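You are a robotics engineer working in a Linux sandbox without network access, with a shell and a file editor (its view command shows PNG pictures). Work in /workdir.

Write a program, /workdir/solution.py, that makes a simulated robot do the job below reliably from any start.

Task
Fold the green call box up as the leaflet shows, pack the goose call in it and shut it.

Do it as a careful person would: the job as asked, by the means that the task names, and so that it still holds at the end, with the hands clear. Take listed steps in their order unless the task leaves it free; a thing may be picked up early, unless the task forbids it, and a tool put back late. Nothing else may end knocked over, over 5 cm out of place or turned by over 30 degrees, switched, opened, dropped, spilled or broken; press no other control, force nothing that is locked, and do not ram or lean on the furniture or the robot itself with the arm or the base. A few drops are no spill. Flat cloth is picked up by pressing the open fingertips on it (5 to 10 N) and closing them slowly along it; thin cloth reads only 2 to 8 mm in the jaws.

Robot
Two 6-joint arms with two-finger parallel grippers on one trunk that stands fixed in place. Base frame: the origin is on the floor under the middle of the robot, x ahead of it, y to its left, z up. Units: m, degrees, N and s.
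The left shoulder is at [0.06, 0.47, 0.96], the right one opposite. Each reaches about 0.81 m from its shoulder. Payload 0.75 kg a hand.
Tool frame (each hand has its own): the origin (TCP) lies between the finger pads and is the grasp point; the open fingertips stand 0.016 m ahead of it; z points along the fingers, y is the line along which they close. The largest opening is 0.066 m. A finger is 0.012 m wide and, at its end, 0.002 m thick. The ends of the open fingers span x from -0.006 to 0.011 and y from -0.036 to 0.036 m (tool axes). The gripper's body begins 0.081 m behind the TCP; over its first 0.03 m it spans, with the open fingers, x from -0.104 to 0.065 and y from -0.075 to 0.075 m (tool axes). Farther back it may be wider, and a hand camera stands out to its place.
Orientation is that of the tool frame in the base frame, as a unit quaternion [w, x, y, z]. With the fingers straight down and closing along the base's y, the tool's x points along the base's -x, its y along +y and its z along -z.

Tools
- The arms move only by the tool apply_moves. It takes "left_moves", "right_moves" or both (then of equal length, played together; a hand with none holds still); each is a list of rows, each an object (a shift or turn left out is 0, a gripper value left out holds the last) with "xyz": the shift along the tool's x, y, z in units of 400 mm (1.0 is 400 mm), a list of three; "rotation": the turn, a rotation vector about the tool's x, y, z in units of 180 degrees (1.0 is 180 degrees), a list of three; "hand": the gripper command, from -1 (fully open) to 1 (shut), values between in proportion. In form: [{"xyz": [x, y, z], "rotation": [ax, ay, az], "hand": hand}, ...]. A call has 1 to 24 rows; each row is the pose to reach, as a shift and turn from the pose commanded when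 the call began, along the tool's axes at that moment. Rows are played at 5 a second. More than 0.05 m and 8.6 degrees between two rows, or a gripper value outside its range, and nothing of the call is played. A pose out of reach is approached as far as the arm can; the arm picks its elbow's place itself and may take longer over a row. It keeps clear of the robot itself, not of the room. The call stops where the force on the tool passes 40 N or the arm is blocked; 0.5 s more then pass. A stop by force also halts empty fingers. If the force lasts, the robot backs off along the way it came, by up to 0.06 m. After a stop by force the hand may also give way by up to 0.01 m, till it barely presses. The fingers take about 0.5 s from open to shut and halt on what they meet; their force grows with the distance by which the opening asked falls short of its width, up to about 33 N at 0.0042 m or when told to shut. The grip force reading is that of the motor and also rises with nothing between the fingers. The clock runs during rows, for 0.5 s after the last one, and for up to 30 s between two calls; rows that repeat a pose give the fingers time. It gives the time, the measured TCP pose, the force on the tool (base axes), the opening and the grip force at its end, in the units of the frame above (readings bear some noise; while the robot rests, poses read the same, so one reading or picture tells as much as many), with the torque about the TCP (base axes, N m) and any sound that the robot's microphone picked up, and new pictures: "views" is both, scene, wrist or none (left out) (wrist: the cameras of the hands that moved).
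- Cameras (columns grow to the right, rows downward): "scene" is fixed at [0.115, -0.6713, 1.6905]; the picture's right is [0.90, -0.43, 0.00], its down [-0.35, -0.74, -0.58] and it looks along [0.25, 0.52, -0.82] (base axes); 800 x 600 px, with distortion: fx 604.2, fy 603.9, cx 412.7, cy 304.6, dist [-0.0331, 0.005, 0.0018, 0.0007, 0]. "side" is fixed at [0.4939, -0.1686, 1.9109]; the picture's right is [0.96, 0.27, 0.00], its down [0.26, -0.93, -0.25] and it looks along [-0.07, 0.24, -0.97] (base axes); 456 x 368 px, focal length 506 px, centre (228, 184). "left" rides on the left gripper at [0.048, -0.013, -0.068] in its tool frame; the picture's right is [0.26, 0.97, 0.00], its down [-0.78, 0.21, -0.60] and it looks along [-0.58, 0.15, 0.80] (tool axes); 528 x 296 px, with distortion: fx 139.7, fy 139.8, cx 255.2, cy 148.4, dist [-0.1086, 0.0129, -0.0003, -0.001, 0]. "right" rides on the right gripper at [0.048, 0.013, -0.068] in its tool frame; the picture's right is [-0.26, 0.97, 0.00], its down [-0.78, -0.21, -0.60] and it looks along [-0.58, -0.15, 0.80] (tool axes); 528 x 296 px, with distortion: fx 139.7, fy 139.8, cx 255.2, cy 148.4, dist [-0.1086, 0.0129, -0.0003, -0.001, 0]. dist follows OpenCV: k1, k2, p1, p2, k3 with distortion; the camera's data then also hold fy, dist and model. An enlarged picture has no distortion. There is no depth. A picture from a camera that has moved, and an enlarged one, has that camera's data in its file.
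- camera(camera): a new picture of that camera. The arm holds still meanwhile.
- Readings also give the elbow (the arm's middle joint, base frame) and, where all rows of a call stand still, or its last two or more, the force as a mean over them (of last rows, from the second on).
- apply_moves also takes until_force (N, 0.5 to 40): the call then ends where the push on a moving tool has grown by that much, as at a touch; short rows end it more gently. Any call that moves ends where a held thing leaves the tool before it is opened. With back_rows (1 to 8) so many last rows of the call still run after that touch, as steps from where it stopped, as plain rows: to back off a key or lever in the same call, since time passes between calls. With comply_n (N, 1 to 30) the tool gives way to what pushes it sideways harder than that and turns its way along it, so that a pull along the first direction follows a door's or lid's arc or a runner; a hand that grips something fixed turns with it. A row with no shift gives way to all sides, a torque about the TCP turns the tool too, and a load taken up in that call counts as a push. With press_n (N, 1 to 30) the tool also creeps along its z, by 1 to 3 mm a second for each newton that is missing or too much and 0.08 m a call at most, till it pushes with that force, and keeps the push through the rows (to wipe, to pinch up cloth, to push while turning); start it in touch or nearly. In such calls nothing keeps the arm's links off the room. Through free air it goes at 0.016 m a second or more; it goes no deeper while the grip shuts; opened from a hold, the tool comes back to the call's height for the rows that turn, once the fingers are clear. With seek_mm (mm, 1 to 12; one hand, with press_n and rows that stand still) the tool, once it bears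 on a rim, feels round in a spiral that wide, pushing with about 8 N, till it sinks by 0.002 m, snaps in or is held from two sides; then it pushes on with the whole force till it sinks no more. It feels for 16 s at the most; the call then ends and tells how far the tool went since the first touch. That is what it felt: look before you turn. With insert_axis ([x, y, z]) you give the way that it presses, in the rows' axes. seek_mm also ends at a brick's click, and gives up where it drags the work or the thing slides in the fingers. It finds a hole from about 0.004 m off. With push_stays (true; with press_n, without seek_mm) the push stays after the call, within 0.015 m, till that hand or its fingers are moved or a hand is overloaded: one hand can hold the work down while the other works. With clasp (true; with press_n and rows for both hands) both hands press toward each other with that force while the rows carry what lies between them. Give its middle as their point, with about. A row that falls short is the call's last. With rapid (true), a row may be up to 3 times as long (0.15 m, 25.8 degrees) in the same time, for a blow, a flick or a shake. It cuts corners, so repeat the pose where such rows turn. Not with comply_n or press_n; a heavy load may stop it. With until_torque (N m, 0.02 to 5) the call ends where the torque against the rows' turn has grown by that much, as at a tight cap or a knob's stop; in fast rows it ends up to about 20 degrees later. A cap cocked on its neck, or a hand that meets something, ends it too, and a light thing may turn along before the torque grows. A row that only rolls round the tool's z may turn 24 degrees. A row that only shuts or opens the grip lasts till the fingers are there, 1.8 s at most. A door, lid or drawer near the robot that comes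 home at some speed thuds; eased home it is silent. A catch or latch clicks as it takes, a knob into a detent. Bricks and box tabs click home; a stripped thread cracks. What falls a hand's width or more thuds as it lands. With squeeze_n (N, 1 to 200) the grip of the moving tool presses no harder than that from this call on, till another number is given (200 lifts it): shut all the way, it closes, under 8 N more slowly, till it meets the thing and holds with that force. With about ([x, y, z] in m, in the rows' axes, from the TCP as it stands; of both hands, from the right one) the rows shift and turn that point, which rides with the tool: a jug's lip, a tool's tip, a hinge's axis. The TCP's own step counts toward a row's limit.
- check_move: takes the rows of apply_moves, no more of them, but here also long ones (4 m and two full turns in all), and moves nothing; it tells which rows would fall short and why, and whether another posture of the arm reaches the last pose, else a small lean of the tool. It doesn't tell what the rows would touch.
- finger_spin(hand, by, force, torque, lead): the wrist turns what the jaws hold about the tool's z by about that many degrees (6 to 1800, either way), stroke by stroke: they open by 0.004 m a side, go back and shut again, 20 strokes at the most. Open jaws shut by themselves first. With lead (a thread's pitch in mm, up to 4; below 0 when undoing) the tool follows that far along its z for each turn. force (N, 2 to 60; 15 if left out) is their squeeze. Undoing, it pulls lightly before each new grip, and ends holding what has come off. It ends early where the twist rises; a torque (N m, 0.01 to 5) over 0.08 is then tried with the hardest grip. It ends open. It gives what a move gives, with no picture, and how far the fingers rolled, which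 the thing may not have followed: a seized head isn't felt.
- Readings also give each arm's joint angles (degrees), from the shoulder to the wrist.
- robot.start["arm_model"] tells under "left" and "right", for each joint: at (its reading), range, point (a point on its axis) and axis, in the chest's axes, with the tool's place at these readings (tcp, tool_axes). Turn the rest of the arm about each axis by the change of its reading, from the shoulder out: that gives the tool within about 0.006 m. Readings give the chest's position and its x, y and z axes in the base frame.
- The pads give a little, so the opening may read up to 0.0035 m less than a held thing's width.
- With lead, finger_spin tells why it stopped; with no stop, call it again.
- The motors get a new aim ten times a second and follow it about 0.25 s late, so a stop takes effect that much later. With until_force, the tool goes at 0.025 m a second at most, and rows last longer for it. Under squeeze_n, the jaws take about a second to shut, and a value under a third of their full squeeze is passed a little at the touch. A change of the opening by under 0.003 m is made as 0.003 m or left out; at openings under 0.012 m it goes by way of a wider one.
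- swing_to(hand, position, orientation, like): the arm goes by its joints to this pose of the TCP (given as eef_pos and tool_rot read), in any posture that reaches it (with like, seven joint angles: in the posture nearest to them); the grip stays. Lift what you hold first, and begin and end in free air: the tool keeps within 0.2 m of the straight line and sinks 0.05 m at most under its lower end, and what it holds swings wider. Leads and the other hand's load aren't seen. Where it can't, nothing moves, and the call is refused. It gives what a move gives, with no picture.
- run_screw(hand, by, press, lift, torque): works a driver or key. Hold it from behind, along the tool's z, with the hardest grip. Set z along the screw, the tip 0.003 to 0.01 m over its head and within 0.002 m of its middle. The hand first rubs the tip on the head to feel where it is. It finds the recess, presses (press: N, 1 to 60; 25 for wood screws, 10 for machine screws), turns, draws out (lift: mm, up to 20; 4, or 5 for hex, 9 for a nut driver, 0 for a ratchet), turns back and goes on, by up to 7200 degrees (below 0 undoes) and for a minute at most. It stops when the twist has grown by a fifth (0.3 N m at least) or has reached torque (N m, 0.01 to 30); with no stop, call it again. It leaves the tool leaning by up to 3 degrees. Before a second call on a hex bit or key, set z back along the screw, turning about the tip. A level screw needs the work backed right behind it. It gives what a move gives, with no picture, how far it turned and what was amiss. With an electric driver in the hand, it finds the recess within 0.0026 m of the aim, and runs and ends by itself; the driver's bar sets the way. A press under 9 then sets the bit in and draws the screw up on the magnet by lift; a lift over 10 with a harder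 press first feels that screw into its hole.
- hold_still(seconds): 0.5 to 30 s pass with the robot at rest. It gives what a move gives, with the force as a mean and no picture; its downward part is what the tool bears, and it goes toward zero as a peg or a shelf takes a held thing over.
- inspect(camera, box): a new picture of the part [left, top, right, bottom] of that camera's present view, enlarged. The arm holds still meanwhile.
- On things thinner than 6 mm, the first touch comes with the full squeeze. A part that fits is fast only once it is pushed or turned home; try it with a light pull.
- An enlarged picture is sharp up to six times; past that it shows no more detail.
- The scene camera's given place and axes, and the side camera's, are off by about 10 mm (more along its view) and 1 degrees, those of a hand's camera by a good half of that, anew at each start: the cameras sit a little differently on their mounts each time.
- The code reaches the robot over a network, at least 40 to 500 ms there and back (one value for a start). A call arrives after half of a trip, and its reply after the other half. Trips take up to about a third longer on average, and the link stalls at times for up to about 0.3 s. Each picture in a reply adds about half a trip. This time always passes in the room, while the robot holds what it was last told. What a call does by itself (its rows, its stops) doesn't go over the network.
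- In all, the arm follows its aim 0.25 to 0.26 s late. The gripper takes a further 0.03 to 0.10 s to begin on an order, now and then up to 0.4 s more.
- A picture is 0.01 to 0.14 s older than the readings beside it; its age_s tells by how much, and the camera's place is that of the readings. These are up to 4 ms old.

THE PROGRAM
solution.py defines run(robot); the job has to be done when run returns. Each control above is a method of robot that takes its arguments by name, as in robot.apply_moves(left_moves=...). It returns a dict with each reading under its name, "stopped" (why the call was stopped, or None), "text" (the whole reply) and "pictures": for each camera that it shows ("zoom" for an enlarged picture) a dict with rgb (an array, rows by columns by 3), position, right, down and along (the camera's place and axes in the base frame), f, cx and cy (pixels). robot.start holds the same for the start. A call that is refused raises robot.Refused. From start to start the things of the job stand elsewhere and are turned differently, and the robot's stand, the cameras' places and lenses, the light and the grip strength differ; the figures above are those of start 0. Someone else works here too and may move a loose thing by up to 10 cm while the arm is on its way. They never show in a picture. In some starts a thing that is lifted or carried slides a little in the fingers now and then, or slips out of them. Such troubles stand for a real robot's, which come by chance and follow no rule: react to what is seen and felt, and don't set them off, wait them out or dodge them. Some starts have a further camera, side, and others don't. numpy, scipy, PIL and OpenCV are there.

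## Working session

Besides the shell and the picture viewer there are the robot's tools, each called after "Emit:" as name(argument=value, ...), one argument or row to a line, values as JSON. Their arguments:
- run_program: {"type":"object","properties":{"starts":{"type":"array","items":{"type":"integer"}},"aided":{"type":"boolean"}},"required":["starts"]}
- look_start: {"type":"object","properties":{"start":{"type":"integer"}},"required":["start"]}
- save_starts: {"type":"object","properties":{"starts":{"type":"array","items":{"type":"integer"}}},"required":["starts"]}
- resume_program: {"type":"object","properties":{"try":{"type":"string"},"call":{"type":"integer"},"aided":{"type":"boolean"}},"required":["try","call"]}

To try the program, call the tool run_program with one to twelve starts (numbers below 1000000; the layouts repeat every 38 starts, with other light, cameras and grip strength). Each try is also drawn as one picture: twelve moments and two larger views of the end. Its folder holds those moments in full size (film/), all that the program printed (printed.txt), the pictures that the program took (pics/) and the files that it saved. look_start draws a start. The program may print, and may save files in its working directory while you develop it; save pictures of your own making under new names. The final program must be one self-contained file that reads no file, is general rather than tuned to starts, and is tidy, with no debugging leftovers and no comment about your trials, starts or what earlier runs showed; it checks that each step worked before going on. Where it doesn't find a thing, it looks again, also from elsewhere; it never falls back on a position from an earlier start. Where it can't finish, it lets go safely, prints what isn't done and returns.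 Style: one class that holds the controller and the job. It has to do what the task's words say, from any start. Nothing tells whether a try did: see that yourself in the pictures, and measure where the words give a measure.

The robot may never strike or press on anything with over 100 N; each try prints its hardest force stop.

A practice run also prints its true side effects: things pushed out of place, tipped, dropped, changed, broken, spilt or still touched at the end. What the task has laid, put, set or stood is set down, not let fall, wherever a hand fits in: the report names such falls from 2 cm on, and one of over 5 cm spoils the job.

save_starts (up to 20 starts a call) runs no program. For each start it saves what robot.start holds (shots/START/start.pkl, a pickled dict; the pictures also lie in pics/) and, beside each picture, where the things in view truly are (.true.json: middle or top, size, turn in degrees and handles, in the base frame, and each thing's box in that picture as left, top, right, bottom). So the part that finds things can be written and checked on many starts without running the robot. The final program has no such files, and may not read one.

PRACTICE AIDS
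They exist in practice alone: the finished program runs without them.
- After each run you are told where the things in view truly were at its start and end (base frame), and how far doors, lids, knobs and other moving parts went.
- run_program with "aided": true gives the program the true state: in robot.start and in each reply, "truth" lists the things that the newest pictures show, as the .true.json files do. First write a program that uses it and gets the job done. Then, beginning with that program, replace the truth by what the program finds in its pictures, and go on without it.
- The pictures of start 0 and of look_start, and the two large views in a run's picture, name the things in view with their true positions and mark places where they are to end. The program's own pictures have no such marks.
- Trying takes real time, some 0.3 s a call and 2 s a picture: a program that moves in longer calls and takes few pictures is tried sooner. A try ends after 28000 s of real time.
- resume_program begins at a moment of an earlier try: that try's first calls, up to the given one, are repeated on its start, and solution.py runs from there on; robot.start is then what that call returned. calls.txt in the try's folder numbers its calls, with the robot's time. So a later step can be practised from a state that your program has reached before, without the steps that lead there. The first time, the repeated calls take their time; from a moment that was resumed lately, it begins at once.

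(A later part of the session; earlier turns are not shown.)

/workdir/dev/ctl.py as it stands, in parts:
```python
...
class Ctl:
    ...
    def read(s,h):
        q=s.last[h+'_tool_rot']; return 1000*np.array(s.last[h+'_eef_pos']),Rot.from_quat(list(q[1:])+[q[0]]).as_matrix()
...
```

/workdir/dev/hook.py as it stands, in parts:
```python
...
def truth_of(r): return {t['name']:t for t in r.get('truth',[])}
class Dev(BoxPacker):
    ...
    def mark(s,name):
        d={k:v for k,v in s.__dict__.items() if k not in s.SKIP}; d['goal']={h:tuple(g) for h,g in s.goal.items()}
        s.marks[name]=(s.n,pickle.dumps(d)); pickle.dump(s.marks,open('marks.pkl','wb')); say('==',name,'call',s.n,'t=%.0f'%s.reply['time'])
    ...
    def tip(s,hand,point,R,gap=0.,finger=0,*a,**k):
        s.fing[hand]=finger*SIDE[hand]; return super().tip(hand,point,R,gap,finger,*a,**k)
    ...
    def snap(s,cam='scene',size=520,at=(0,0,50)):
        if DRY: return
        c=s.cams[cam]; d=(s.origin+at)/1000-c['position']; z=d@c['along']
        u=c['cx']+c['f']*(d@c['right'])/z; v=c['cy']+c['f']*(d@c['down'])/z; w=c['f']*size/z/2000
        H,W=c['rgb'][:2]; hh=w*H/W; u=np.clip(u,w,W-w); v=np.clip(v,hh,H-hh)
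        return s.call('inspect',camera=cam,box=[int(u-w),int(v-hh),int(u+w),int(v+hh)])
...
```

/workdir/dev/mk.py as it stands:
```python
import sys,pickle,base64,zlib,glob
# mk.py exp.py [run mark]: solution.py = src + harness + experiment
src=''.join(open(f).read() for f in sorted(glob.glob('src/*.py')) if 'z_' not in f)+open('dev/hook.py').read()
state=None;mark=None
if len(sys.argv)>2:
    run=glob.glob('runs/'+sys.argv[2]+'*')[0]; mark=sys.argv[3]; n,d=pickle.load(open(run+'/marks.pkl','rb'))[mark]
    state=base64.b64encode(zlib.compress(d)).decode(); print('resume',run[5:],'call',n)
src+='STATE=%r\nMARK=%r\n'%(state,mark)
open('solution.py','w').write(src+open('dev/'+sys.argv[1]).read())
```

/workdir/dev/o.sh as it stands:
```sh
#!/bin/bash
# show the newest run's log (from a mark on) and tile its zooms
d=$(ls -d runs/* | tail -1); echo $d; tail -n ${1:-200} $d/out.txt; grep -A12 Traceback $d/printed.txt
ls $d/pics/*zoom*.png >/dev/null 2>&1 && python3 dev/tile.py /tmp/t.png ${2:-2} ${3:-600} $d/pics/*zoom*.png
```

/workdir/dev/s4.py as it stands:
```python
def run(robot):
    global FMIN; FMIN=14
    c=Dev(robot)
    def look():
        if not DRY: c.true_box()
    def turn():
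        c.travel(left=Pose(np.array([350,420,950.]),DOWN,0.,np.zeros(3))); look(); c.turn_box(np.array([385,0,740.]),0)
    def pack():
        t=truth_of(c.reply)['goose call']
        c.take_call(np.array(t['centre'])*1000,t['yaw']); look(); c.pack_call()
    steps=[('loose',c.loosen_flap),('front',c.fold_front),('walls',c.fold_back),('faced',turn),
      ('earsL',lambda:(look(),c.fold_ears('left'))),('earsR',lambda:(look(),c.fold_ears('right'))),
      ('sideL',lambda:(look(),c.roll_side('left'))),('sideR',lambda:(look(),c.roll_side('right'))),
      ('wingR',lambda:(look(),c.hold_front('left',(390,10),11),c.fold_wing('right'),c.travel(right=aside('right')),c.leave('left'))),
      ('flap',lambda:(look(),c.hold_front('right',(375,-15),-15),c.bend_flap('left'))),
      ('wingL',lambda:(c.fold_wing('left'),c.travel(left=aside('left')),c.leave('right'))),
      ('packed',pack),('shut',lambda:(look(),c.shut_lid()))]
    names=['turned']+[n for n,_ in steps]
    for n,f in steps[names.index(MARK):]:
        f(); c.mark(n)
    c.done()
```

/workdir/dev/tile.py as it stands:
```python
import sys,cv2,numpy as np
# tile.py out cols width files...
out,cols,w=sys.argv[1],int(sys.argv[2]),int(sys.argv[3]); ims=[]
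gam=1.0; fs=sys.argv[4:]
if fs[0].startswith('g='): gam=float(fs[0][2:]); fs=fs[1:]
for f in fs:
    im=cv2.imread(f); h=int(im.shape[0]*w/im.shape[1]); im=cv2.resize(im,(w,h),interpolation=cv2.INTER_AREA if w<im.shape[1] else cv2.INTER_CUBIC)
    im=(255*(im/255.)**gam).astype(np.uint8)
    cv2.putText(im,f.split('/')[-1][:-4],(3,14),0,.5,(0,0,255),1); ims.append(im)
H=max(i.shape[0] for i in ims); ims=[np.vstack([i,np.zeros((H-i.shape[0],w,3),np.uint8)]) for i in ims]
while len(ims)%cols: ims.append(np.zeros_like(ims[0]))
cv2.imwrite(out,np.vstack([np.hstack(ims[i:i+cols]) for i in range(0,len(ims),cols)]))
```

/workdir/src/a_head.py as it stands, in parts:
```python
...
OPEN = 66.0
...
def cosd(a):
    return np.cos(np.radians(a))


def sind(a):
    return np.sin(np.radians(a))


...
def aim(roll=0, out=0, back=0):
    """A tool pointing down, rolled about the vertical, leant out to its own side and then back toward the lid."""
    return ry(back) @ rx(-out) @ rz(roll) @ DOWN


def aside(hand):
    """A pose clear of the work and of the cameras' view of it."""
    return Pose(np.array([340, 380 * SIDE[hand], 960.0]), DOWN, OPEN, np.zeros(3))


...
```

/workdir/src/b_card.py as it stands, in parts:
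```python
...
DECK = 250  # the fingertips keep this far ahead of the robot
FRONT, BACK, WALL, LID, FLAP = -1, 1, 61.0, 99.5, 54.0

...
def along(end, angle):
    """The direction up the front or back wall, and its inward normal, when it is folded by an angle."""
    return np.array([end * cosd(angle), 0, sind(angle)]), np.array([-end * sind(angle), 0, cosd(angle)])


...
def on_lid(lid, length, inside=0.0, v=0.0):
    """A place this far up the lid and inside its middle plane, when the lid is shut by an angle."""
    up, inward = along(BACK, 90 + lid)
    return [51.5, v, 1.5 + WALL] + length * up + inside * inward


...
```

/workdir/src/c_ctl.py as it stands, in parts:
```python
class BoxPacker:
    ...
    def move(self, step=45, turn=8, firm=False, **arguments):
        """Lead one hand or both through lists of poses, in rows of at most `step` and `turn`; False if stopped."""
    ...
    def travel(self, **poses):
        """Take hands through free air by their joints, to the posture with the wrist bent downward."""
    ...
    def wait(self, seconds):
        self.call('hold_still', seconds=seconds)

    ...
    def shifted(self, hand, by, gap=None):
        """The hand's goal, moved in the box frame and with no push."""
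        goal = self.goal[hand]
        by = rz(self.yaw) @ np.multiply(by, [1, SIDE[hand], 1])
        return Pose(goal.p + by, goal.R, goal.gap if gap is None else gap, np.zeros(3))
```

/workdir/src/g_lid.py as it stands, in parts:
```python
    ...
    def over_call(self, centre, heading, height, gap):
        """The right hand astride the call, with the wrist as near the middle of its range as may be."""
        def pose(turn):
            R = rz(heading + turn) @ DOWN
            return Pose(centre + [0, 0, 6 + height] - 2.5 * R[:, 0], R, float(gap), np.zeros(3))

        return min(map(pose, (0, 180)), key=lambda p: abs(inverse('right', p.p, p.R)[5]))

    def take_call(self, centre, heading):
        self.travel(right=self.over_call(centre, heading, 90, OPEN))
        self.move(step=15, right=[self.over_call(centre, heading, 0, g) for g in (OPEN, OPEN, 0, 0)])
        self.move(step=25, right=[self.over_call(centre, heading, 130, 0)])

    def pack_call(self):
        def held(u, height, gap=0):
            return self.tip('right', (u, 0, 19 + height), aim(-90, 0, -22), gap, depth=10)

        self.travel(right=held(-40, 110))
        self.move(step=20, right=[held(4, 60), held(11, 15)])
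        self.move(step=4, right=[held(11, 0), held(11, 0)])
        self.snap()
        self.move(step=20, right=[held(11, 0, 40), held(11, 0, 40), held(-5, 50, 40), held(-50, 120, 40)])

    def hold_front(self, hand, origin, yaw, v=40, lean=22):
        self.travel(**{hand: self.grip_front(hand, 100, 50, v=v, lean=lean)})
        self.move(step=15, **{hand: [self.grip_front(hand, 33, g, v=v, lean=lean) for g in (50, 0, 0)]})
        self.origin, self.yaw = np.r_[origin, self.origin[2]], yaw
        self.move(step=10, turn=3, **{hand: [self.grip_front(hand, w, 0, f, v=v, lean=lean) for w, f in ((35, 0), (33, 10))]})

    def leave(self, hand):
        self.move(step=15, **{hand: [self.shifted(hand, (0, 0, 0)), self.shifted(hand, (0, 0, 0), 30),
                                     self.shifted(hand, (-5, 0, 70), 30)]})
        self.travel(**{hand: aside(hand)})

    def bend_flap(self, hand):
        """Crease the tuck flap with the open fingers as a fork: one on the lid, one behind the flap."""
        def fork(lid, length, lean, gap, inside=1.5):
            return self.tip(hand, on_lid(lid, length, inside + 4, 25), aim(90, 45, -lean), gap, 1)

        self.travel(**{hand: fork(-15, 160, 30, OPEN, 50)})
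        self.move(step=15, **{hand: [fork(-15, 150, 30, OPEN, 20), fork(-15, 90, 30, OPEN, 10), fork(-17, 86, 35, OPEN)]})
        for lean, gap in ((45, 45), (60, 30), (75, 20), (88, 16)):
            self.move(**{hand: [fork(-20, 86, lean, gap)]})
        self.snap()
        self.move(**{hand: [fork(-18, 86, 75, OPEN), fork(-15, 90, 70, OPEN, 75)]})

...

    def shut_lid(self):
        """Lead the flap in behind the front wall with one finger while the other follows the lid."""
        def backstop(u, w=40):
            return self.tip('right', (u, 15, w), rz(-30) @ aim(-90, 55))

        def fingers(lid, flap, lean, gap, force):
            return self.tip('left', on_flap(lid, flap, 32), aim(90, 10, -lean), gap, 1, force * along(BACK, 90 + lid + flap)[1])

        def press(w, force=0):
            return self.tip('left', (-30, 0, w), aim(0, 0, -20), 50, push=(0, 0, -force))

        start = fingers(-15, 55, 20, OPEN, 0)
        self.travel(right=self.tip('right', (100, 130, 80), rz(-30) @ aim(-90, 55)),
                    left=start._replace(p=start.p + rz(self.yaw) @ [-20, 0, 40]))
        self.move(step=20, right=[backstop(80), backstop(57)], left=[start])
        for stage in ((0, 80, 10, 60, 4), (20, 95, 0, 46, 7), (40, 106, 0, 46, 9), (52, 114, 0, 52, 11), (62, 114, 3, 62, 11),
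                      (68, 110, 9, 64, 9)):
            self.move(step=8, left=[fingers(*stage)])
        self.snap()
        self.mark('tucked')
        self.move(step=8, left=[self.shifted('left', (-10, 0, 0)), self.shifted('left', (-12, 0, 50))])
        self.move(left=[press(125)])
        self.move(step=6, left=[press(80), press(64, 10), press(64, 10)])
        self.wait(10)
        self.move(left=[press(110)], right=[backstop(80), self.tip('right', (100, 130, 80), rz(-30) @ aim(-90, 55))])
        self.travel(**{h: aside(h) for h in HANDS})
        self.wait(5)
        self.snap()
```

View /tmp/t.png

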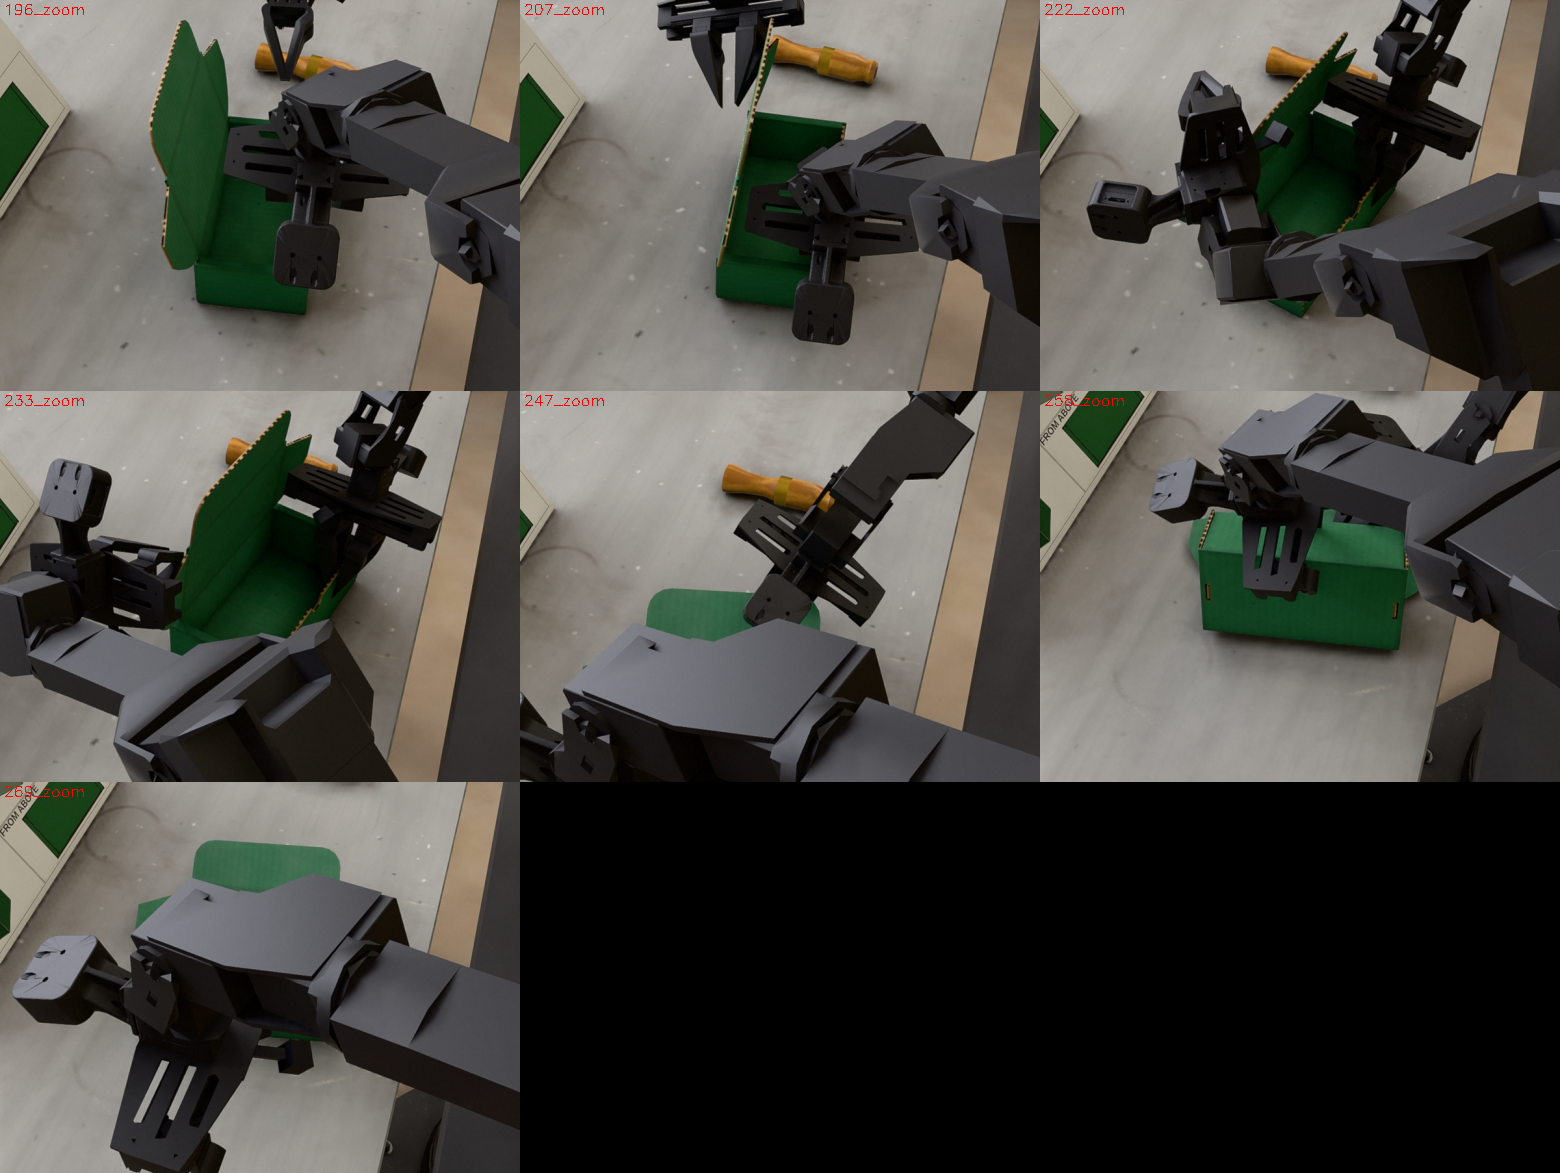

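```bash
cd /workdir && sed -n '/faced/,/earsL/p' runs/033*/out.txt | cut -c1-170; python3 - <<'E'
import pickle
L=pickle.load(open('runs/041_start8/log.pkl','rb'))
for l in L:
    if l[0] in (193,194): print(l[3]['text'][:1200]); print([t for t in l[3]['truth'] if 'goose' in t['name']])
E
```

```text
== faced call 63 t=172
#64 L[70 191 80] e[-0 1 0] g0.0 |
#65 R[-18 20 108] e[1 -1 0] g0.0 |
#66 R[-3 15 110] e[2 -0 -0] g0.0 |
#67 R[-5 17 12] e[0 2 -2] g0.0 |
#68 R[-6 21 1] e[-1 5 -2] g0.0 F[-11 16 27] |
#69 L[79 117 14] e[-2 -0 -1] g0.0 | Lbe=-3
#70 L[28 113 16] e[1 -1 1] g0.0 F[11 -3 -9] | B=93 Lbe=58
#71 L[24 78 17] e[0 -4 2] g0.0 | B=77 Lbe=126
#72 L[44 69 19] e[7 2 4] g0.0 | B=69 Lbe=158
#73 | Lbe=161 box=(385,-1,741,0)
#74 L[21 104 14] e[-1 -0 -1] g0.0 | Lbe=96 box=(386,-1,741,0)
#75 L[23 180 27] e[1 1 0] g0.0 |
#77 L[-82 118 15] e[-1 1 0] g0.0 |
#78 L[-31 115 13] e[-4 0 -2] g0.0 F[-11 8 6] | F=94 Lfe=35 box=(391,-3,741,-2)
#79 L[-30 78 15] e[-7 -4 0] g0.0 | F=78 Lfe=149
#80 L[-41 65 15] e[-4 -2 -0] g0.0 | F=71 Lfe=172 box=(391,-2,741,-2)
#81 |
#82 L[-22 103 15] e[0 -1 0] g0.0 F[8 -5 -10] | Lfe=103
#83 L[-20 177 27] e[2 -1 -0] g0.0 |
#85 L[-20 179 115] e[2 -0 -2] g0.0 R[-1 13 116] e[4 -2 3] g0.0 | box=(389,-4,741,-2)
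== earsL call 85 t=236
time: 484.0
left_eef_pos: [0.3372, 0.3774, 0.96]
left_tool_rot: [-0.007, -0.01, 1.0, -0.017]
left_wrist_force: [5.5, -0.5, -1.1]
left_mean force: [5.26, -1.13, -1.08]
left_torque: [-0.12, 0.0, 0.02]
left_finger_gap: 0.0659
left_gripper_force: 0.1
left_joint angles: [17.0, -9.0, 0.0, 119.6, 2.3, 69.5, 17.2]
left_elbow: [0.0722, 0.466, 1.266]
right_eef_pos: [0.4174, -0.2451, 0.7621]
right_tool_rot: [-0.009, 0.063, 0.998, 0.006]
right_wrist_force: [0.1, -0.4, 6.5]
right_mean force: [0.2, 0.17, 4.96]
right_torque: [-0.09, 0.28, -0.06]
right_finger_gap: 0.0309
right_gripper_force: 33.4
right_joint angles: [31.6, 33.5, 0.0, 102.4, 1.6, 44.6, 37.7]
right_elbow: [0.243, -0.3569, 1.177]
right joints allow a turn about the tool's z of: [130.0, -210.0]
chest position: [-0.0001, 0.0001, 0.96]
chest axes: [[1.0, 0.0, 0.0001], [0.0, 1.0, 0.0], [-0.0001, 0.0, 1.0]]
stops so far: 1, the hardest at 47 N
[{'name': 'goose call', 'centre': [0.418, -0.244, 0.756], 'size': [0.132, 0.032, 0.032], 'yaw': -3.0, 'tilt': 90, 'foot_top_z': [0.74, 0.772]}]
time: 486.6
left_eef_pos: [0.3371, 0.3774, 0.96]
left_tool_rot: [-0.007, -0.009, 1.0, -0.018]
left_wrist_force: [-1.8, 0.3, -1.1]
left_torque: [0.05, -0.17, -0.01]
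left_finger_gap: 0.0659
left_gripper_force: 0.1
left_joint angles: [17.0, -9.0, 0.0, 119.6, 2.3, 69.5, 17.2]
left_elbow: [0.0709, 0.466, 1.2659]
right_eef_pos: [0.4179, -0.2422, 0.8951]
right_tool_rot: [-0.007, 0.059, 0.998, 0.011]
right_wrist_force: [1.1, 0.6, 0.7]
right_torque: [-0.12, -0.02, 0.0]
right_finger_gap: 0.0
right_gripper_force: 25.5
right_joint angles: [31.8, 18.9, 0.0, 96.7, 1.7, 64.4, 37.7]
right_elbow: [0.19, -0.3892, 1.225]
right joints allow a turn about the tool's z of: [130.0, -210.0]
chest position: [-0.0001, 0.0001, 0.96]
chest axes: [[1.0, 0.0, 0.0], [0.0, 1.0, 0.0], [0.0, 0.0, 1.0]]
stops so far: 1, the hardest at 47 N
stopped in row 6 (right hand): the held thing left the tool; the commanded pose is now the measured one
[{'name': 'goose call', 'centre': [0.425, -0.198, 0.756], 'size': [0.132, 0.032, 0.032], 'yaw': -1.0, 'tilt': 90, 'foot_top_z': [0.74, 0.772]}]
```

```bash
cd /workdir && ls runs/041_start8/film; cat runs/041_start8/printed.txt | tail; sed -n 190,197p runs/041_start8/calls.txt | cut -c1-250; python3 - <<'E'
import cv2,json,glob,numpy as np
ims=[]
for n in range(0,38,4):
    for cam in ('scene',):
        im=cv2.imread(f'shots/{n}/pics/000_{cam}.png'); T=json.load(open(f'shots/{n}/pics/000_{cam}.true.json'))['things']
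        t=[t for t in T if t['name']=='goose call']
        if t: print(n,t[0])
E
```

```text
00_292s.png
01_309s.png
02_326s.png
03_344s.png
04_362s.png
05_384s.png
06_428s.png
07_452s.png
08_479s.png
09_506s.png
10_538s.png
11_551s.png
190 475.6 s apply_moves
191 479.1 s apply_moves
192 480.9 s apply_moves
193 484.0 s apply_moves
194 486.6 s apply_moves
195 487.6 s swing_to
196 488.6 s swing_to
197 491.7 s apply_moves
0 {'name': 'goose call', 'centre': [0.513, -0.082, 0.756], 'size': [0.132, 0.032, 0.032], 'yaw': -123.0, 'tilt': 0, 'foot_top_z': [0.74, 0.772], 'box': [451, 266, 475, 329]}
4 {'name': 'goose call', 'centre': [0.412, -0.194, 0.756], 'size': [0.132, 0.032, 0.032], 'yaw': 89.0, 'tilt': 0, 'foot_top_z': [0.74, 0.772], 'box': [456, 164, 494, 219]}
8 {'name': 'goose call', 'centre': [0.434, -0.28, 0.756], 'size': [0.132, 0.032, 0.032], 'yaw': -23.0, 'tilt': 0, 'foot_top_z': [0.74, 0.772], 'box': [422, 221, 490, 252]}
12 {'name': 'goose call', 'centre': [0.472, -0.143, 0.756], 'size': [0.132, 0.032, 0.032], 'yaw': -78.0, 'tilt': 0, 'foot_top_z': [0.74, 0.772], 'box': [471, 246, 501, 314]}
16 {'name': 'goose call', 'centre': [0.433, -0.027, 0.756], 'size': [0.132, 0.032, 0.032], 'yaw': 57.0, 'tilt': 0, 'foot_top_z': [0.74, 0.772], 'box': [324, 214, 408, 271]}
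20 {'name': 'goose call', 'centre': [0.351, -0.247, 0.756], 'size': [0.132, 0.032, 0.032], 'yaw': 133.0, 'tilt': 0, 'foot_top_z': [0.74, 0.772], 'box': [427, 159, 479, 205]}
24 {'name': 'goose call', 'centre': [0.525, -0.116, 0.756], 'size': [0.132, 0.032, 0.032], 'yaw': 21.0, 'tilt': 0, 'foot_top_z': [0.74, 0.772], 'box': [337, 245, 420, 270]}
28 {'name': 'goose call', 'centre': [0.369, -0.172, 0.756], 'size': [0.132, 0.032, 0.032], 'yaw': -25.0, 'tilt': 0, 'foot_top_z': [0.74, 0.772], 'box': [484, 478, 515, 508]}
32 {'name': 'goose call', 'centre': [0.404, -0.19, 0.756], 'size': [0.132, 0.032, 0.032], 'yaw': 104.0, 'tilt': 0, 'foot_top_z': [0.74, 0.772], 'box': [199, 406, 304, 494]}
36 {'name': 'goose call', 'centre': [0.458, 0.012, 0.756], 'size': [0.132, 0.032, 0.032], 'yaw': 174.0, 'tilt': 0, 'foot_top_z': [0.74, 0.772], 'box': [456, 256, 533, 305]}
```

```bash
cd /workdir && python3 - <<'E'
s=open('src/g_lid.py').read()
a=s.index("    def bend_flap"); b=s.index("    def shut_lid")
s=s[:a]+'''    def hold_lid(self, hand):
        """Pinch the lid from the side, past its flat wing, and press the box onto the table by it."""
        def astride(v, gap, lid=AJAR, force=0):
            return self.tip(hand, on_lid(lid, 60 + (v - 72) / 4, 0, v), aim(-90, 68, -lid), gap, push=(0, 0, -force))

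        self.travel(**{hand: astride(165, OPEN, -15)})
        self.move(step=20, **{hand: [astride(72, OPEN, -15), astride(72, 20), astride(72, 0), astride(72, 0)]})
        self.move(**{hand: [astride(72, 0, force=8)]})
        return [astride(72, 0), astride(72, 40), astride(165, 50)]

    def bend_flap(self, hand):
        """Pinch the tuck flap, bend it past square and keep hold of it where it springs back to."""
        def astride(angle, gap=0, radius=28, force=0):
            place = on_lid(AJAR, LID, 0, 15) + radius * along(BACK, 90 + AJAR + angle)[0]
            return self.tip(hand, place, aim(-90, 0, -AJAR - angle), gap, push=(0, 0, -force))

        self.travel(**{hand: astride(15, OPEN, 100)})
        self.move(step=20, **{hand: [astride(10, OPEN, 60), astride(0, OPEN), astride(0), astride(0)]})
        for angles in ((20, 40, 60), (80, 100, 118)):
            self.move(**{hand: [astride(a) for a in angles]})
        self.snap()
        self.move(**{hand: [astride(100), astride(80), astride(65), astride(65, force=8)]})
        return [astride(65), astride(65, 30), astride(65, 30, 85)]

    def fold_wing(self, hand):
        """Fold a wing round onto the lid and pinch it there, so that it springs back no further than square."""
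        def finger(angle, gap, clear, radius=36):
            place = on_lid(AJAR, 55, radius * sind(angle) - clear * cosd(angle), 86.9 + radius * cosd(angle) + clear * sind(angle))
            return self.tip(hand, place, aim(-90, 68, -AJAR), gap, -1)

        self.travel(**{hand: finger(0, 50, 20, 85)})
        self.move(step=15, **{hand: [finger(0, 50, 20)]})
        for stages in (((0, 50, 4), (20, 50, 4), (40, 50, 4), (60, 50, 3)), ((80, 50, 2), (100, 48, 2), (115, 42, 2)),
                       ((130, 32, 1.5), (145, 24, 1.5), (160, 16, 1.5))):
            route = [finger(*stage) for stage in stages]
            self.move(step=10, **{hand: route}) or self.move(step=10, **{hand: route[-1:]})
        self.wait(6)
        self.snap()
        self.move(step=15, **{hand: [finger(140, 40, 3), finger(110, 50, 3), finger(80, 50, 6), finger(30, 50, 10, 90)]})

    def fold_lid(self):
        self.hold_front('left', (375, -20), 0)
        away = self.hold_lid('right')
        self.leave('left')
        self.mark('held')
        self.fold_wing('left')
        self.mark('wingL')
        self.move(left=[self.shifted('left', (-20, 40, 120))])
        back = self.bend_flap('left')
        self.mark('flap')
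        self.move(step=20, right=away)
        self.fold_wing('right')
        self.move(step=20, left=back)
        self.travel(left=aside('left'))

'''+s[b:]
s=s.replace('''        self.travel(right=held(-40, 110))
        self.move(step=20, right=[held(4, 60), held(11, 15)])''','''        self.travel(right=held(-50, 75, v=210))
        self.move(step=30, right=[held(-35, 75), held(0, 55), held(11, 15)])''').replace('''def held(u, height, gap=0):
            return self.tip('right', (u, 0, 19 + height)''','''def held(u, height, gap=0, v=0):
            return self.tip('right', (u, v, 19 + height)''')
s=s.replace("        self.move(step=25, right=[self.over_call(centre, heading, 130, 0)])","        for h in (5, 12, 25, 45, 75):\n            self.move(step=10, right=[self.over_call(centre, heading, h, 0)])")
open('src/g_lid.py','w').write(s)
s=open('src/b_card.py').read()
s=s.replace("FRONT, BACK, WALL","AJAR = -8  # the lid is held this far past upright while its wings and flap are folded\nFRONT, BACK, WALL")
open('src/b_card.py','w').write(s)
s=open('dev/s4.py').read()
a=s.index("      ('wingR'"); b=s.index("      ('packed',pack)")
s=s[:a]+"      ('wings',lambda:(look(),c.fold_lid())),\n"+s[b:]
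s=s.replace("t=truth_of(c.reply)['goose call']","c.move(right=[c.shifted('right',(0,40,40))]); t=truth_of(c.reply)['goose call']")
open('dev/s4.py','w').write(s)
E
python3 dev/mk.py s4.py 040 sideR && python3 dev/dry.py 8
```

```text
resume 040_start8 call 153
== held call 161 t=16
== wingL call 168 t=36Traceback (most recent call last):
  File "/workdir/dev/dry.py", line 58, in <module>
    G['run'](f); print('time %.0f calls %d'%(f.t,f.n))
    ~~~~~~~~^^^
  File "<string>", line 781, in run
  File "<string>", line 777, in <lambda>
  File "<string>", line 675, in fold_lid
  File "<string>", line 643, in bend_flap
  File "<string>", line 305, in travel
Trouble: an arm cannot reach its work
```

```bash
cd /workdir && sed -i 's/on_lid(AJAR, LID, 0, 15) + radius/on_lid(AJAR, LID, 0, 25) + radius/; s/aim(-90, 0, -AJAR - angle)/aim(-90, 15, -AJAR - angle)/; s/(375, -20), 0)/(355, 20), 0)/; s/astride(15, OPEN, 100)/astride(20, OPEN, 90)/' src/g_lid.py && python3 dev/mk.py s4.py 040 sideR && python3 dev/dry.py 8
```

```text
resume 040_start8 call 153
== held call 161 t=16
== wingL call 168 t=36
  #172 {'left deck': -21}
  #173 {'left deck': -22}
== flap call 174 t=49
== wings call 184 t=74
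== packed call 196 t=98
  #198 {'hands': 15}
  #199 {'hands': 17}
== tucked call 204 t=113
== shut call 211 t=142
time 142 calls 58
```

```bash
cd /workdir && python3 - <<'E'
s=open('src/g_lid.py').read()
a=s.index("    def hold_lid"); b=s.index("    def fold_wing")
s=s[:a]+'''    def by_lid(self, lid, gap=0, force=0, v=72):
        """The right hand astride the lid, from the side."""
        return self.tip('right', on_lid(lid, 60 + (v - 72) / 4, 0, v), aim(-90, 68, -lid), gap, push=(0, 0, -force))

    def by_flap(self, lid, flap, gap=0, force=0, radius=28):
        """The left hand astride the tuck flap."""
        place = on_lid(lid, LID, 0, 25) + radius * along(BACK, 90 + lid + flap)[0]
        return self.tip('left', place, aim(-90, 15, -lid - flap), gap, push=(0, 0, -force))

    def hold_lid(self):
        """Pinch the lid past its flat wing, and press the box onto the table by it."""
        self.travel(right=self.by_lid(-15, OPEN, v=165))
        self.move(step=20, right=[self.by_lid(-15, OPEN), self.by_lid(AJAR, 20), self.by_lid(AJAR), self.by_lid(AJAR)])
        self.move(right=[self.by_lid(AJAR, force=8)])

    def bend_flap(self):
        """Pinch the tuck flap, bend it past square and keep hold of it where it springs back to."""
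        def turn(*stages):
            self.move(left=[self.by_flap(lid, flap) for lid, flap in stages],
                      right=[self.by_lid(lid, force=8) for lid, _ in stages])

        self.travel(left=self.by_flap(AJAR, 20, OPEN, radius=90))
        self.move(step=20, left=[self.by_flap(AJAR, 10, OPEN, radius=60), self.by_flap(AJAR, 0, OPEN)] + [self.by_flap(AJAR, 0)] * 2)
        turn((-12, 20), (-16, 40), (-20, 60))
        turn((-23, 80), (-26, 100), (-26, 118))
        self.snap()
        turn((-22, 100), (-15, 80), (AJAR, 65))
        self.move(left=[self.by_flap(AJAR, 65, force=8)])

'''+s[b:]
a=s.index("    def fold_lid"); b=s.index("    def shut_lid")
s=s[:a]+'''    def fold_lid(self):
        self.hold_front('left', (355, 20), 0)
        self.hold_lid()
        self.leave('left')
        self.mark('held')
        self.fold_wing('left')
        self.mark('wingL')
        self.move(left=[self.shifted('left', (-20, 40, 120))])
        self.bend_flap()
        self.mark('flap')
        self.move(step=20, right=[self.by_lid(AJAR), self.by_lid(AJAR, 40), self.by_lid(AJAR, 50, v=165)])
        self.fold_wing('right')
        self.move(step=20, left=[self.by_flap(AJAR, 65), self.by_flap(AJAR, 65, 30), self.by_flap(AJAR, 65, 30, radius=85)])
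        self.travel(left=aside('left'))

'''+s[b:]
open('src/g_lid.py','w').write(s)
E
python3 dev/mk.py s4.py 040 sideR && python3 dev/dry.py 8
```

```text
resume 040_start8 call 153
== held call 161 t=16
== wingL call 168 t=36
== flap call 175 t=49
== wings call 185 t=73
== packed call 197 t=98
  #199 {'hands': 15}
  #200 {'hands': 17}
== tucked call 205 t=112
== shut call 212 t=142
time 142 calls 59
```

Emit:
resume_program(
  try="040_start8",
  call=153,
  aided=true,
)

```text
start 8: the program ran to its end; ended at 549 s after 67 calls; force stops 0; side effects: none; picture: runs/042_start8/film.png
truly, at the start (base frame, m): green call box middle [0.348, 0.035, 0.741], turned -90.0 degrees; goose call middle [0.434, -0.28, 0.756], turned -23.0 degrees; green call box inside top [0.352, 0.035, 0.743], turned -90.0 degrees; green call box left outer wall middle [0.348, 0.164, 0.741], turned to -0.0 degrees (shut 90.0, open 0.0); green call box left front ear middle [0.267, 0.153, 0.741], turned to -0.0 degrees (shut 90.0, open 0.0); green call box left wall top middle [0.348, 0.198, 0.741], turned to -0.0 degrees (shut 90.0, open 0.0); green call box left back ear middle [0.428, 0.152, 0.741], turned to 0.0 degrees (shut 90.0, open 0.0); green call box front wall middle [0.266, 0.035, 0.741], turned to 0.0 degrees (shut 90.0, open 0.0); green call box left inner wall middle [0.348, 0.231, 0.741], turned to -0.0 degrees (shut 90.0, open 0.0); green call box right inner wall middle [0.347, -0.161, 0.741], turned to -0.0 degrees (shut 90.0, open 0.0); green call box right wall top middle [0.347, -0.128, 0.741], turned to -0.0 degrees (shut 90.0, open 0.0); green call box back wall middle [0.43, 0.035, 0.741], turned to -0.0 degrees (shut 90.0,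 open 0.0); green call box right outer wall middle [0.347, -0.094, 0.741], turned to -0.0 degrees (shut 90.0, open 0.0); green call box right front ear middle [0.267, -0.082, 0.741], turned to -0.0 degrees (shut 90.0, open 0.0); green call box left lid wing middle [0.51, 0.144, 0.741], turned to 0.0 degrees (shut 90.0, open 0.0); green call box right back ear middle [0.428, -0.083, 0.741], turned to 0.0 degrees (shut 90.0, open 0.0)
truly, at the end (base frame, m): green call box middle [0.485, -0.104, 0.741], turned -71.0 degrees; goose call middle [0.382, -0.223, 0.756], turned -3.0 degrees; green call box inside top [0.489, -0.103, 0.743], turned -71.0 degrees; green call box right front ear middle [0.488, -0.204, 0.771], turned to 89.5 degrees (shut 90.0, open 0.0); green call box right wall top middle [0.516, -0.194, 0.802], turned to 93.1 degrees (shut 90.0, open 0.0); green call box right lid wing middle [0.554, -0.178, 0.856], turned to 77.5 degrees (shut 90.0, open 0.0); green call box right outer wall middle [0.517, -0.198, 0.772], turned to 89.6 degrees (shut 90.0, open 0.0); green call box right inner wall middle [0.514, -0.191, 0.772], turned to 86.2 degrees (shut 90.0, open 0.0); green call box front wall middle [0.436, -0.121, 0.772], turned to 89.4 degrees (shut 90.0, open 0.0); green call box right back ear middle [0.543, -0.185, 0.77], turned to 89.4 degrees (shut 90.0, open 0.0); green call box tuck flap middle [0.538, -0.086, 0.918], turned to 58.6 degrees (shut 90.0, open 0.0); green call box lid middle [0.545, -0.084, 0.851], turned to -13.8 degrees (shut 90.0, open 0.0); green call box back wall middle [0.534, -0.088, 0.772], turned to 90.2 degrees (shut 90.0, open 0.0); green call box left wall top middle [0.455, -0.014, 0.802], turned to 93.4 degrees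 (shut 90.0, open 0.0); green call box left lid wing middle [0.497, -0.01, 0.856], turned to 93.7 degrees (shut 90.0, open 0.0); green call box left inner wall middle [0.456, -0.018, 0.772], turned to 85.9 degrees (shut 90.0, open 0.0)
truly, parts that move: green call box left outer wall turns from 90 (shut) to 0 (open) degrees: -0 at the start, -0 to 89.6 on the way, 89.6 at the end; green call box left front ear turns from 90 (shut) to 0 (open) degrees: -0 at the start, -0 to 89.5 on the way, 89.5 at the end; green call box left wall top turns from 90 (shut) to 0 (open) degrees: -0 at the start, -0 to 94.3 on the way, 93.4 at the end; green call box left back ear turns from 90 (shut) to 0 (open) degrees: 0 at the start, 0 to 0 on the way, 0 at the end; green call box front wall turns from 90 (shut) to 0 (open) degrees: 0 at the start, 0 to 90.7 on the way, 89.4 at the end; green call box left inner wall turns from 90 (shut) to 0 (open) degrees: -0 at the start, -0 to 85.9 on the way, 85.9 at the end; green call box right inner wall turns from 90 (shut) to 0 (open) degrees: -0 at the start, -0 to 86.2 on the way, 86.2 at the end; green call box right wall top turns from 90 (shut) to 0 (open) degrees: -0 at the start, -0 to 93.9 on the way, 93.1 at the end
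```

```bash
cd /workdir && dev/o.sh 100 3 520 | cut -c1-200
```

```text
runs/042_start8
#154 L[-50 40 102] e[1 0 2] | F=90 Lfe=90 Li=85 Lo=90 Lt=94 Lid=-15 Rbe=90 Rfe=89 Ri=85 Ro=90 Rt=94 box=(401,0,741,10) call=(418,-244,756,-3,90)
#155 L[-51 42 31] e[0 2 -2] g1.9 | B=90 Rfe=90 Ri=86 box=(402,0,742,10)
#156 L[-50 41 31] e[2 1 -2] g1.9 F[5 -5 16] | Rw=-3 box=(357,19,742,0)
#157 R[72 164 144] e[-1 -1 1] | Rbe=89 Rw=-1
#158 R[61 72 121] e[1 -0 -1] g1.9 F[14 -6 -2] | B=91 F=91 Lid=-10 Rbe=90 box=(357,18,743,0,2)
#159 R[61 73 118] e[1 1 -4] g1.9 F[-2 1 14] | F=90 Lid=-9 box=(356,18,741,0)
#160 L[-56 39 103] e[-0 -1 -0] | Li=86
#161 L[-18 361 204] e[-0 1 0] | Lid=-10
== held call 161 t=408
#162 L[78 172 112] e[-1 0 -2] |
#163 L[78 124 113] e[-1 1 -1] |
#164 L[38 115 120] e[8 8 -0] F[14 -1 -8] | Lw=33 box=(352,16,742,2)
#165 L[27 74 120] e[1 1 -2] | Lw=113 box=(353,16,742,1)
#166 L[45 53 118] e[-1 -0 -1] | Lw=159 box=(355,17,742,0)
#167 | Lw=160
#169 L[22 169 121] e[-1 -1 -1] | Lw=94
== wingL call 169 t=430
#170 L[2 209 245] e[-1 -1 3] |
#171 L[47 24 250] e[0 -1 1] F[-10 12 -4] |
#172 L[70 26 189] e[0 1 -0] g1.9 F[-16 14 -0] | T=1
#173 L[68 25 179] e[1 0 2] g1.9 F[9 -11 -1] R[74 73 115] e[2 1 -4] g1.9 | Lid=-18 T=58 box=(355,17,744,0,3)
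#174 L[66 24 152] e[-1 -1 1] g1.9 R[79 74 113] e[2 2 -3] g1.9 | Lid=-23 T=116 box=(354,16,744,0,3)
#176 L[40 23 178] e[-2 -2 2] g1.9 R[60 75 118] e[0 3 -4] g1.9 | Lid=-10 Rt=93 T=66 box=(354,16,742,0)
#177 L[40 23 176] e[-2 -2 -0] g2.1 | T=69 box=(354,16,741,0)
== flap call 177 t=445
#178 R[62 166 145] e[-1 1 -0] | Lid=-11 T=70
#179 R[78 172 113] e[-1 0 -1] | T=71
#180 R[79 122 113] e[-0 -1 -1] |
#181 R[39 115 121] e[9 8 0] F[12 -1 -7] | Rw=50
#182 R[28 75 120] e[2 1 -1] | Rw=122 T=72 box=(353,16,742,0)
#183 R[47 56 118] e[1 2 -1] | Lid=-16 Rw=162 T=75 box=(349,21,741,-1)
#184 | T=76 box=(348,21,742,-1)
#186 R[22 172 122] e[-1 2 -0] | Rw=96 box=(348,22,741,-1)
#187 L[-6 24 207] e[-0 -1 -0] | T=60
#188 L[-18 360 204] e[-0 -0 0] |
== wings call 188 t=472
#189 R[23 213 160] e[0 3 -2] |
#190 R[66 231 98] e[1 0 2] |
#191 R[61 264 5] e[-2 0 -1] g30.9 | call=(417,-244,756,-3,91)
#192 R[60 265 9] e[-3 1 -2] g30.9 | call=(417,-244,761,-3,91)
#193 R[60 265 16] e[-3 1 -2] g32.1 | call=(416,-245,756,-3,90)
#194 R[62 264 30] e[-1 -0 -1] g30.9 | call=(418,-244,770,-3,90)
#195 R[62 264 51] e[-1 -0 -0] g30.9 | call=(418,-244,791,-3,90)
#196 R[63 263 81] e[0 -1 -0] g30.9 | call=(419,-243,821,-3,90)
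#197 R[-12 224 82] e[36 13 -2] g0.0 | call=(380,-222,756,40) stopped in row 9 (right hand): the held thing left the tool; the commanded pose is now the measured one
#198 |
#199 |
#200 R[17 -3 24] e[2 -3 -0] g0.0 F[-6 16 4] |
#201 R[18 -5 12] e[3 -5 3] g0.0 |
#203 R[-49 1 127] e[-3 1 -2] F[5 -17 -3] | F=89 Lid=-15 box=(343,20,741,-1)
== packed call 203 t=500
#204 L[37 -1 224] e[-0 -1 -0] F[-11 13 -4] R[99 132 77] e[-1 2 -3] g0.0 | B=90 Lid=-14 Rw=68 T=59 box=(466,-100,741,16) call=(382,-223,756,-3)
#205 L[56 0 181] e[-1 -0 -3] R[58 16 38] e[1 1 -2] g0.0 F[15 -11 -9] | Lt=93 box=(455,-44,741,24)
#206 L[17 2 158] e[-3 2 -11] |
#207 L[-7 9 132] e[5 9 -12] |
#208 L[-10 14 109] e[21 15 -4] F[13 -13 -3] |
#209 L[-5 17 91] e[30 18 -1] |
#210 L[-8 15 80] e[31 17 3] |
#211 L[-19 11 72] e[24 12 4] F[10 -13 -4] |
== tucked call 212 t=516
#213 L[-54 0 119] e[1 0 1] |
#214 L[-30 -0 126] e[0 -0 1] F[7 -17 -3] |
#215 L[-34 8 48] e[-4 8 -16] |
#216 |
#217 L[-31 -1 111] e[-1 -1 1] R[101 132 80] e[1 1 0] g0.0 F[13 -7 -7] | Rw=74 box=(480,-95,742,21)
#218 L[-12 359 203] e[-0 -1 -1] R[1 400 203] e[-0 -0 -1] | Rw=78 box=(485,-104,741,19)
#219 |
== shut call 220 t=548
```

View /tmp/t.png

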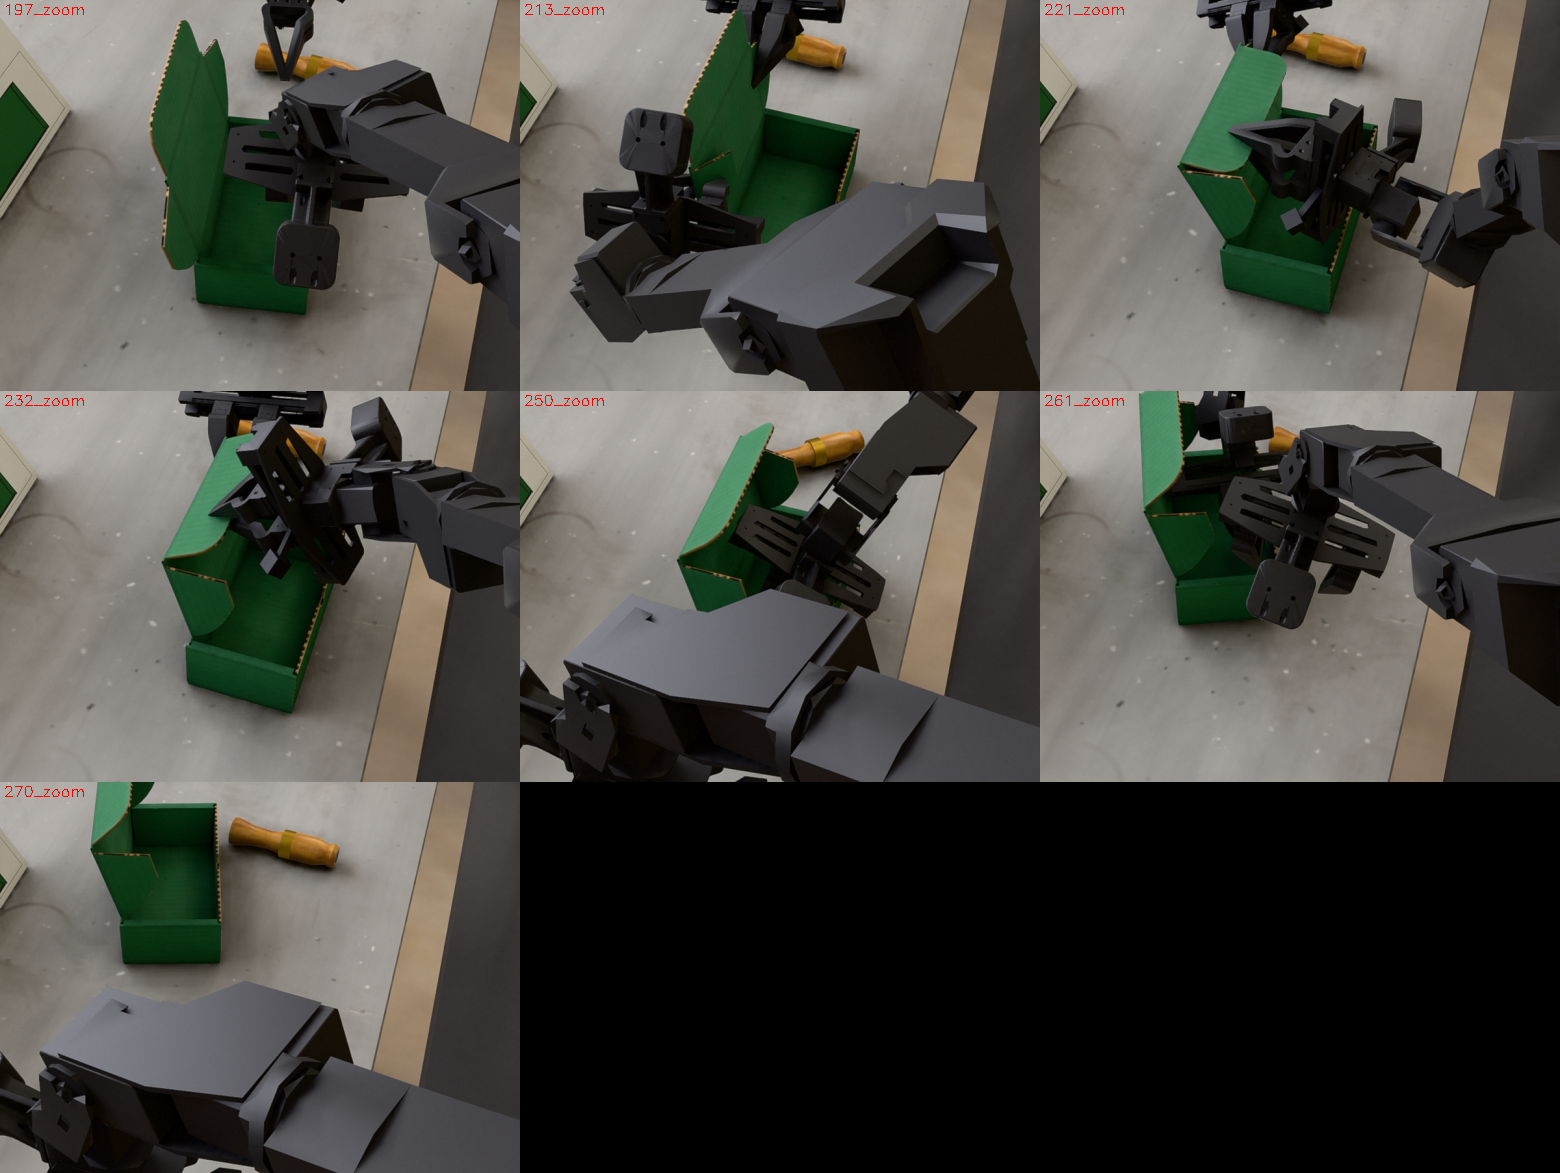

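```bash
cd /workdir && python3 - <<'E'
import pickle
L=pickle.load(open('runs/042_start8/log.pkl','rb'))
for l in L:
    if 191<=l[0]<=197:
        r=l[3]; print(l[0],r['time'],r['right_finger_gap'],r['right_gripper_force'],r['right_wrist_force'],[ (t['centre'],t['tilt']) for t in r['truth'] if 'goose' in t['name']],[x for x in r['text'].split('\n') if not x.startswith(('left','right_','chest','time'))])
E
```

```text
191 480.2 0.0309 33.1 [3.5, 1.6, 5.8] [([0.417, -0.244, 0.756], 91)] ["right joints allow a turn about the tool's z of: [130.0, -210.0]"]
192 481.2 0.0309 33.1 [9.4, 5.8, -8.5] [([0.417, -0.244, 0.761], 91)] ["right joints allow a turn about the tool's z of: [130.0, -210.0]"]
193 482.2 0.0321 0.1 [6.4, 4.1, -7.0] [([0.416, -0.245, 0.756], 90)] ["right joints allow a turn about the tool's z of: [130.0, -210.0]"]
194 483.4 0.0309 33.0 [0.5, 0.2, -8.8] [([0.418, -0.244, 0.77], 90)] ["right joints allow a turn about the tool's z of: [130.0, -210.0]"]
195 484.6 0.0309 32.7 [0.4, 0.2, -8.8] [([0.418, -0.244, 0.791], 90)] ["right joints allow a turn about the tool's z of: [130.0, -210.0]"]
196 486.0 0.0309 33.2 [0.9, 1.0, -9.0] [([0.419, -0.243, 0.821], 90)] ["right joints allow a turn about the tool's z of: [130.0, -210.0]"]
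197 489.0 0.0 25.2 [2.2, 3.0, 0.4] [([0.38, -0.222, 0.756], 0)] ["right joints allow a turn about the tool's z of: [160.0, -180.0]", 'stopped in row 9 (right hand): the held thing left the tool; the commanded pose is now the measured one']
```

```bash
cd /workdir && python3 - <<'E'
s=open('src/g_lid.py').read()
s=s.replace("        for h in (5, 12, 25, 45, 75):\n            self.move(step=10, right=[self.over_call(centre, heading, h, 0)])","        return self.move(step=25, right=[self.over_call(centre, heading, 75, 0)])")
s=s.replace("[0, 0, 6 + height]","[0, 0, 4 + height]")
a=s.index("        self.travel(right=held(-50, 75"); b=s.index("    def hold_front")
s=s[:a]+'''        if not (self.travel(right=held(-50, 75, v=210)) and self.move(step=30, right=[held(-35, 75), held(0, 55), held(6, 15)])):
            return False
        self.move(step=4, right=[held(6, 2), held(6, 2)])
        self.snap()
        self.move(step=20, right=[held(6, 2, 40), held(6, 2, 40), held(-5, 50, 40), held(-50, 110, 40), held(-70, 120, 40, 200)])
        return True

'''+s[b:]
s=s.replace("aim(-90, 0, -22), gap, depth=10","aim(-90, 0, -20), gap, depth=12")
open('src/g_lid.py','w').write(s)
s=open('dev/s4.py').read()
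a=s.index("    def pack():"); b=s.index("    steps=")
s=s[:a]+'''    def pack():
        c.move(right=[c.shifted('right',(0,40,40))])
        for i in range(4):
            t=truth_of(c.reply)['goose call']; look()
            if c.take_call(np.array(t['centre'])*1000,t['yaw']) and c.pack_call(): break
            c.move(right=[c.shifted('right',(0,0,40),OPEN)])
'''+s[b:]
open('dev/s4.py','w').write(s)
E
python3 dev/mk.py s4.py 042 wings && python3 dev/dry.py 8
```

```text
resume 042_start8 call 188
== packed call 196 t=23
  #198 {'hands': 15}
  #199 {'hands': 17}
== tucked call 204 t=38
== shut call 211 t=67
time 67 calls 23
```

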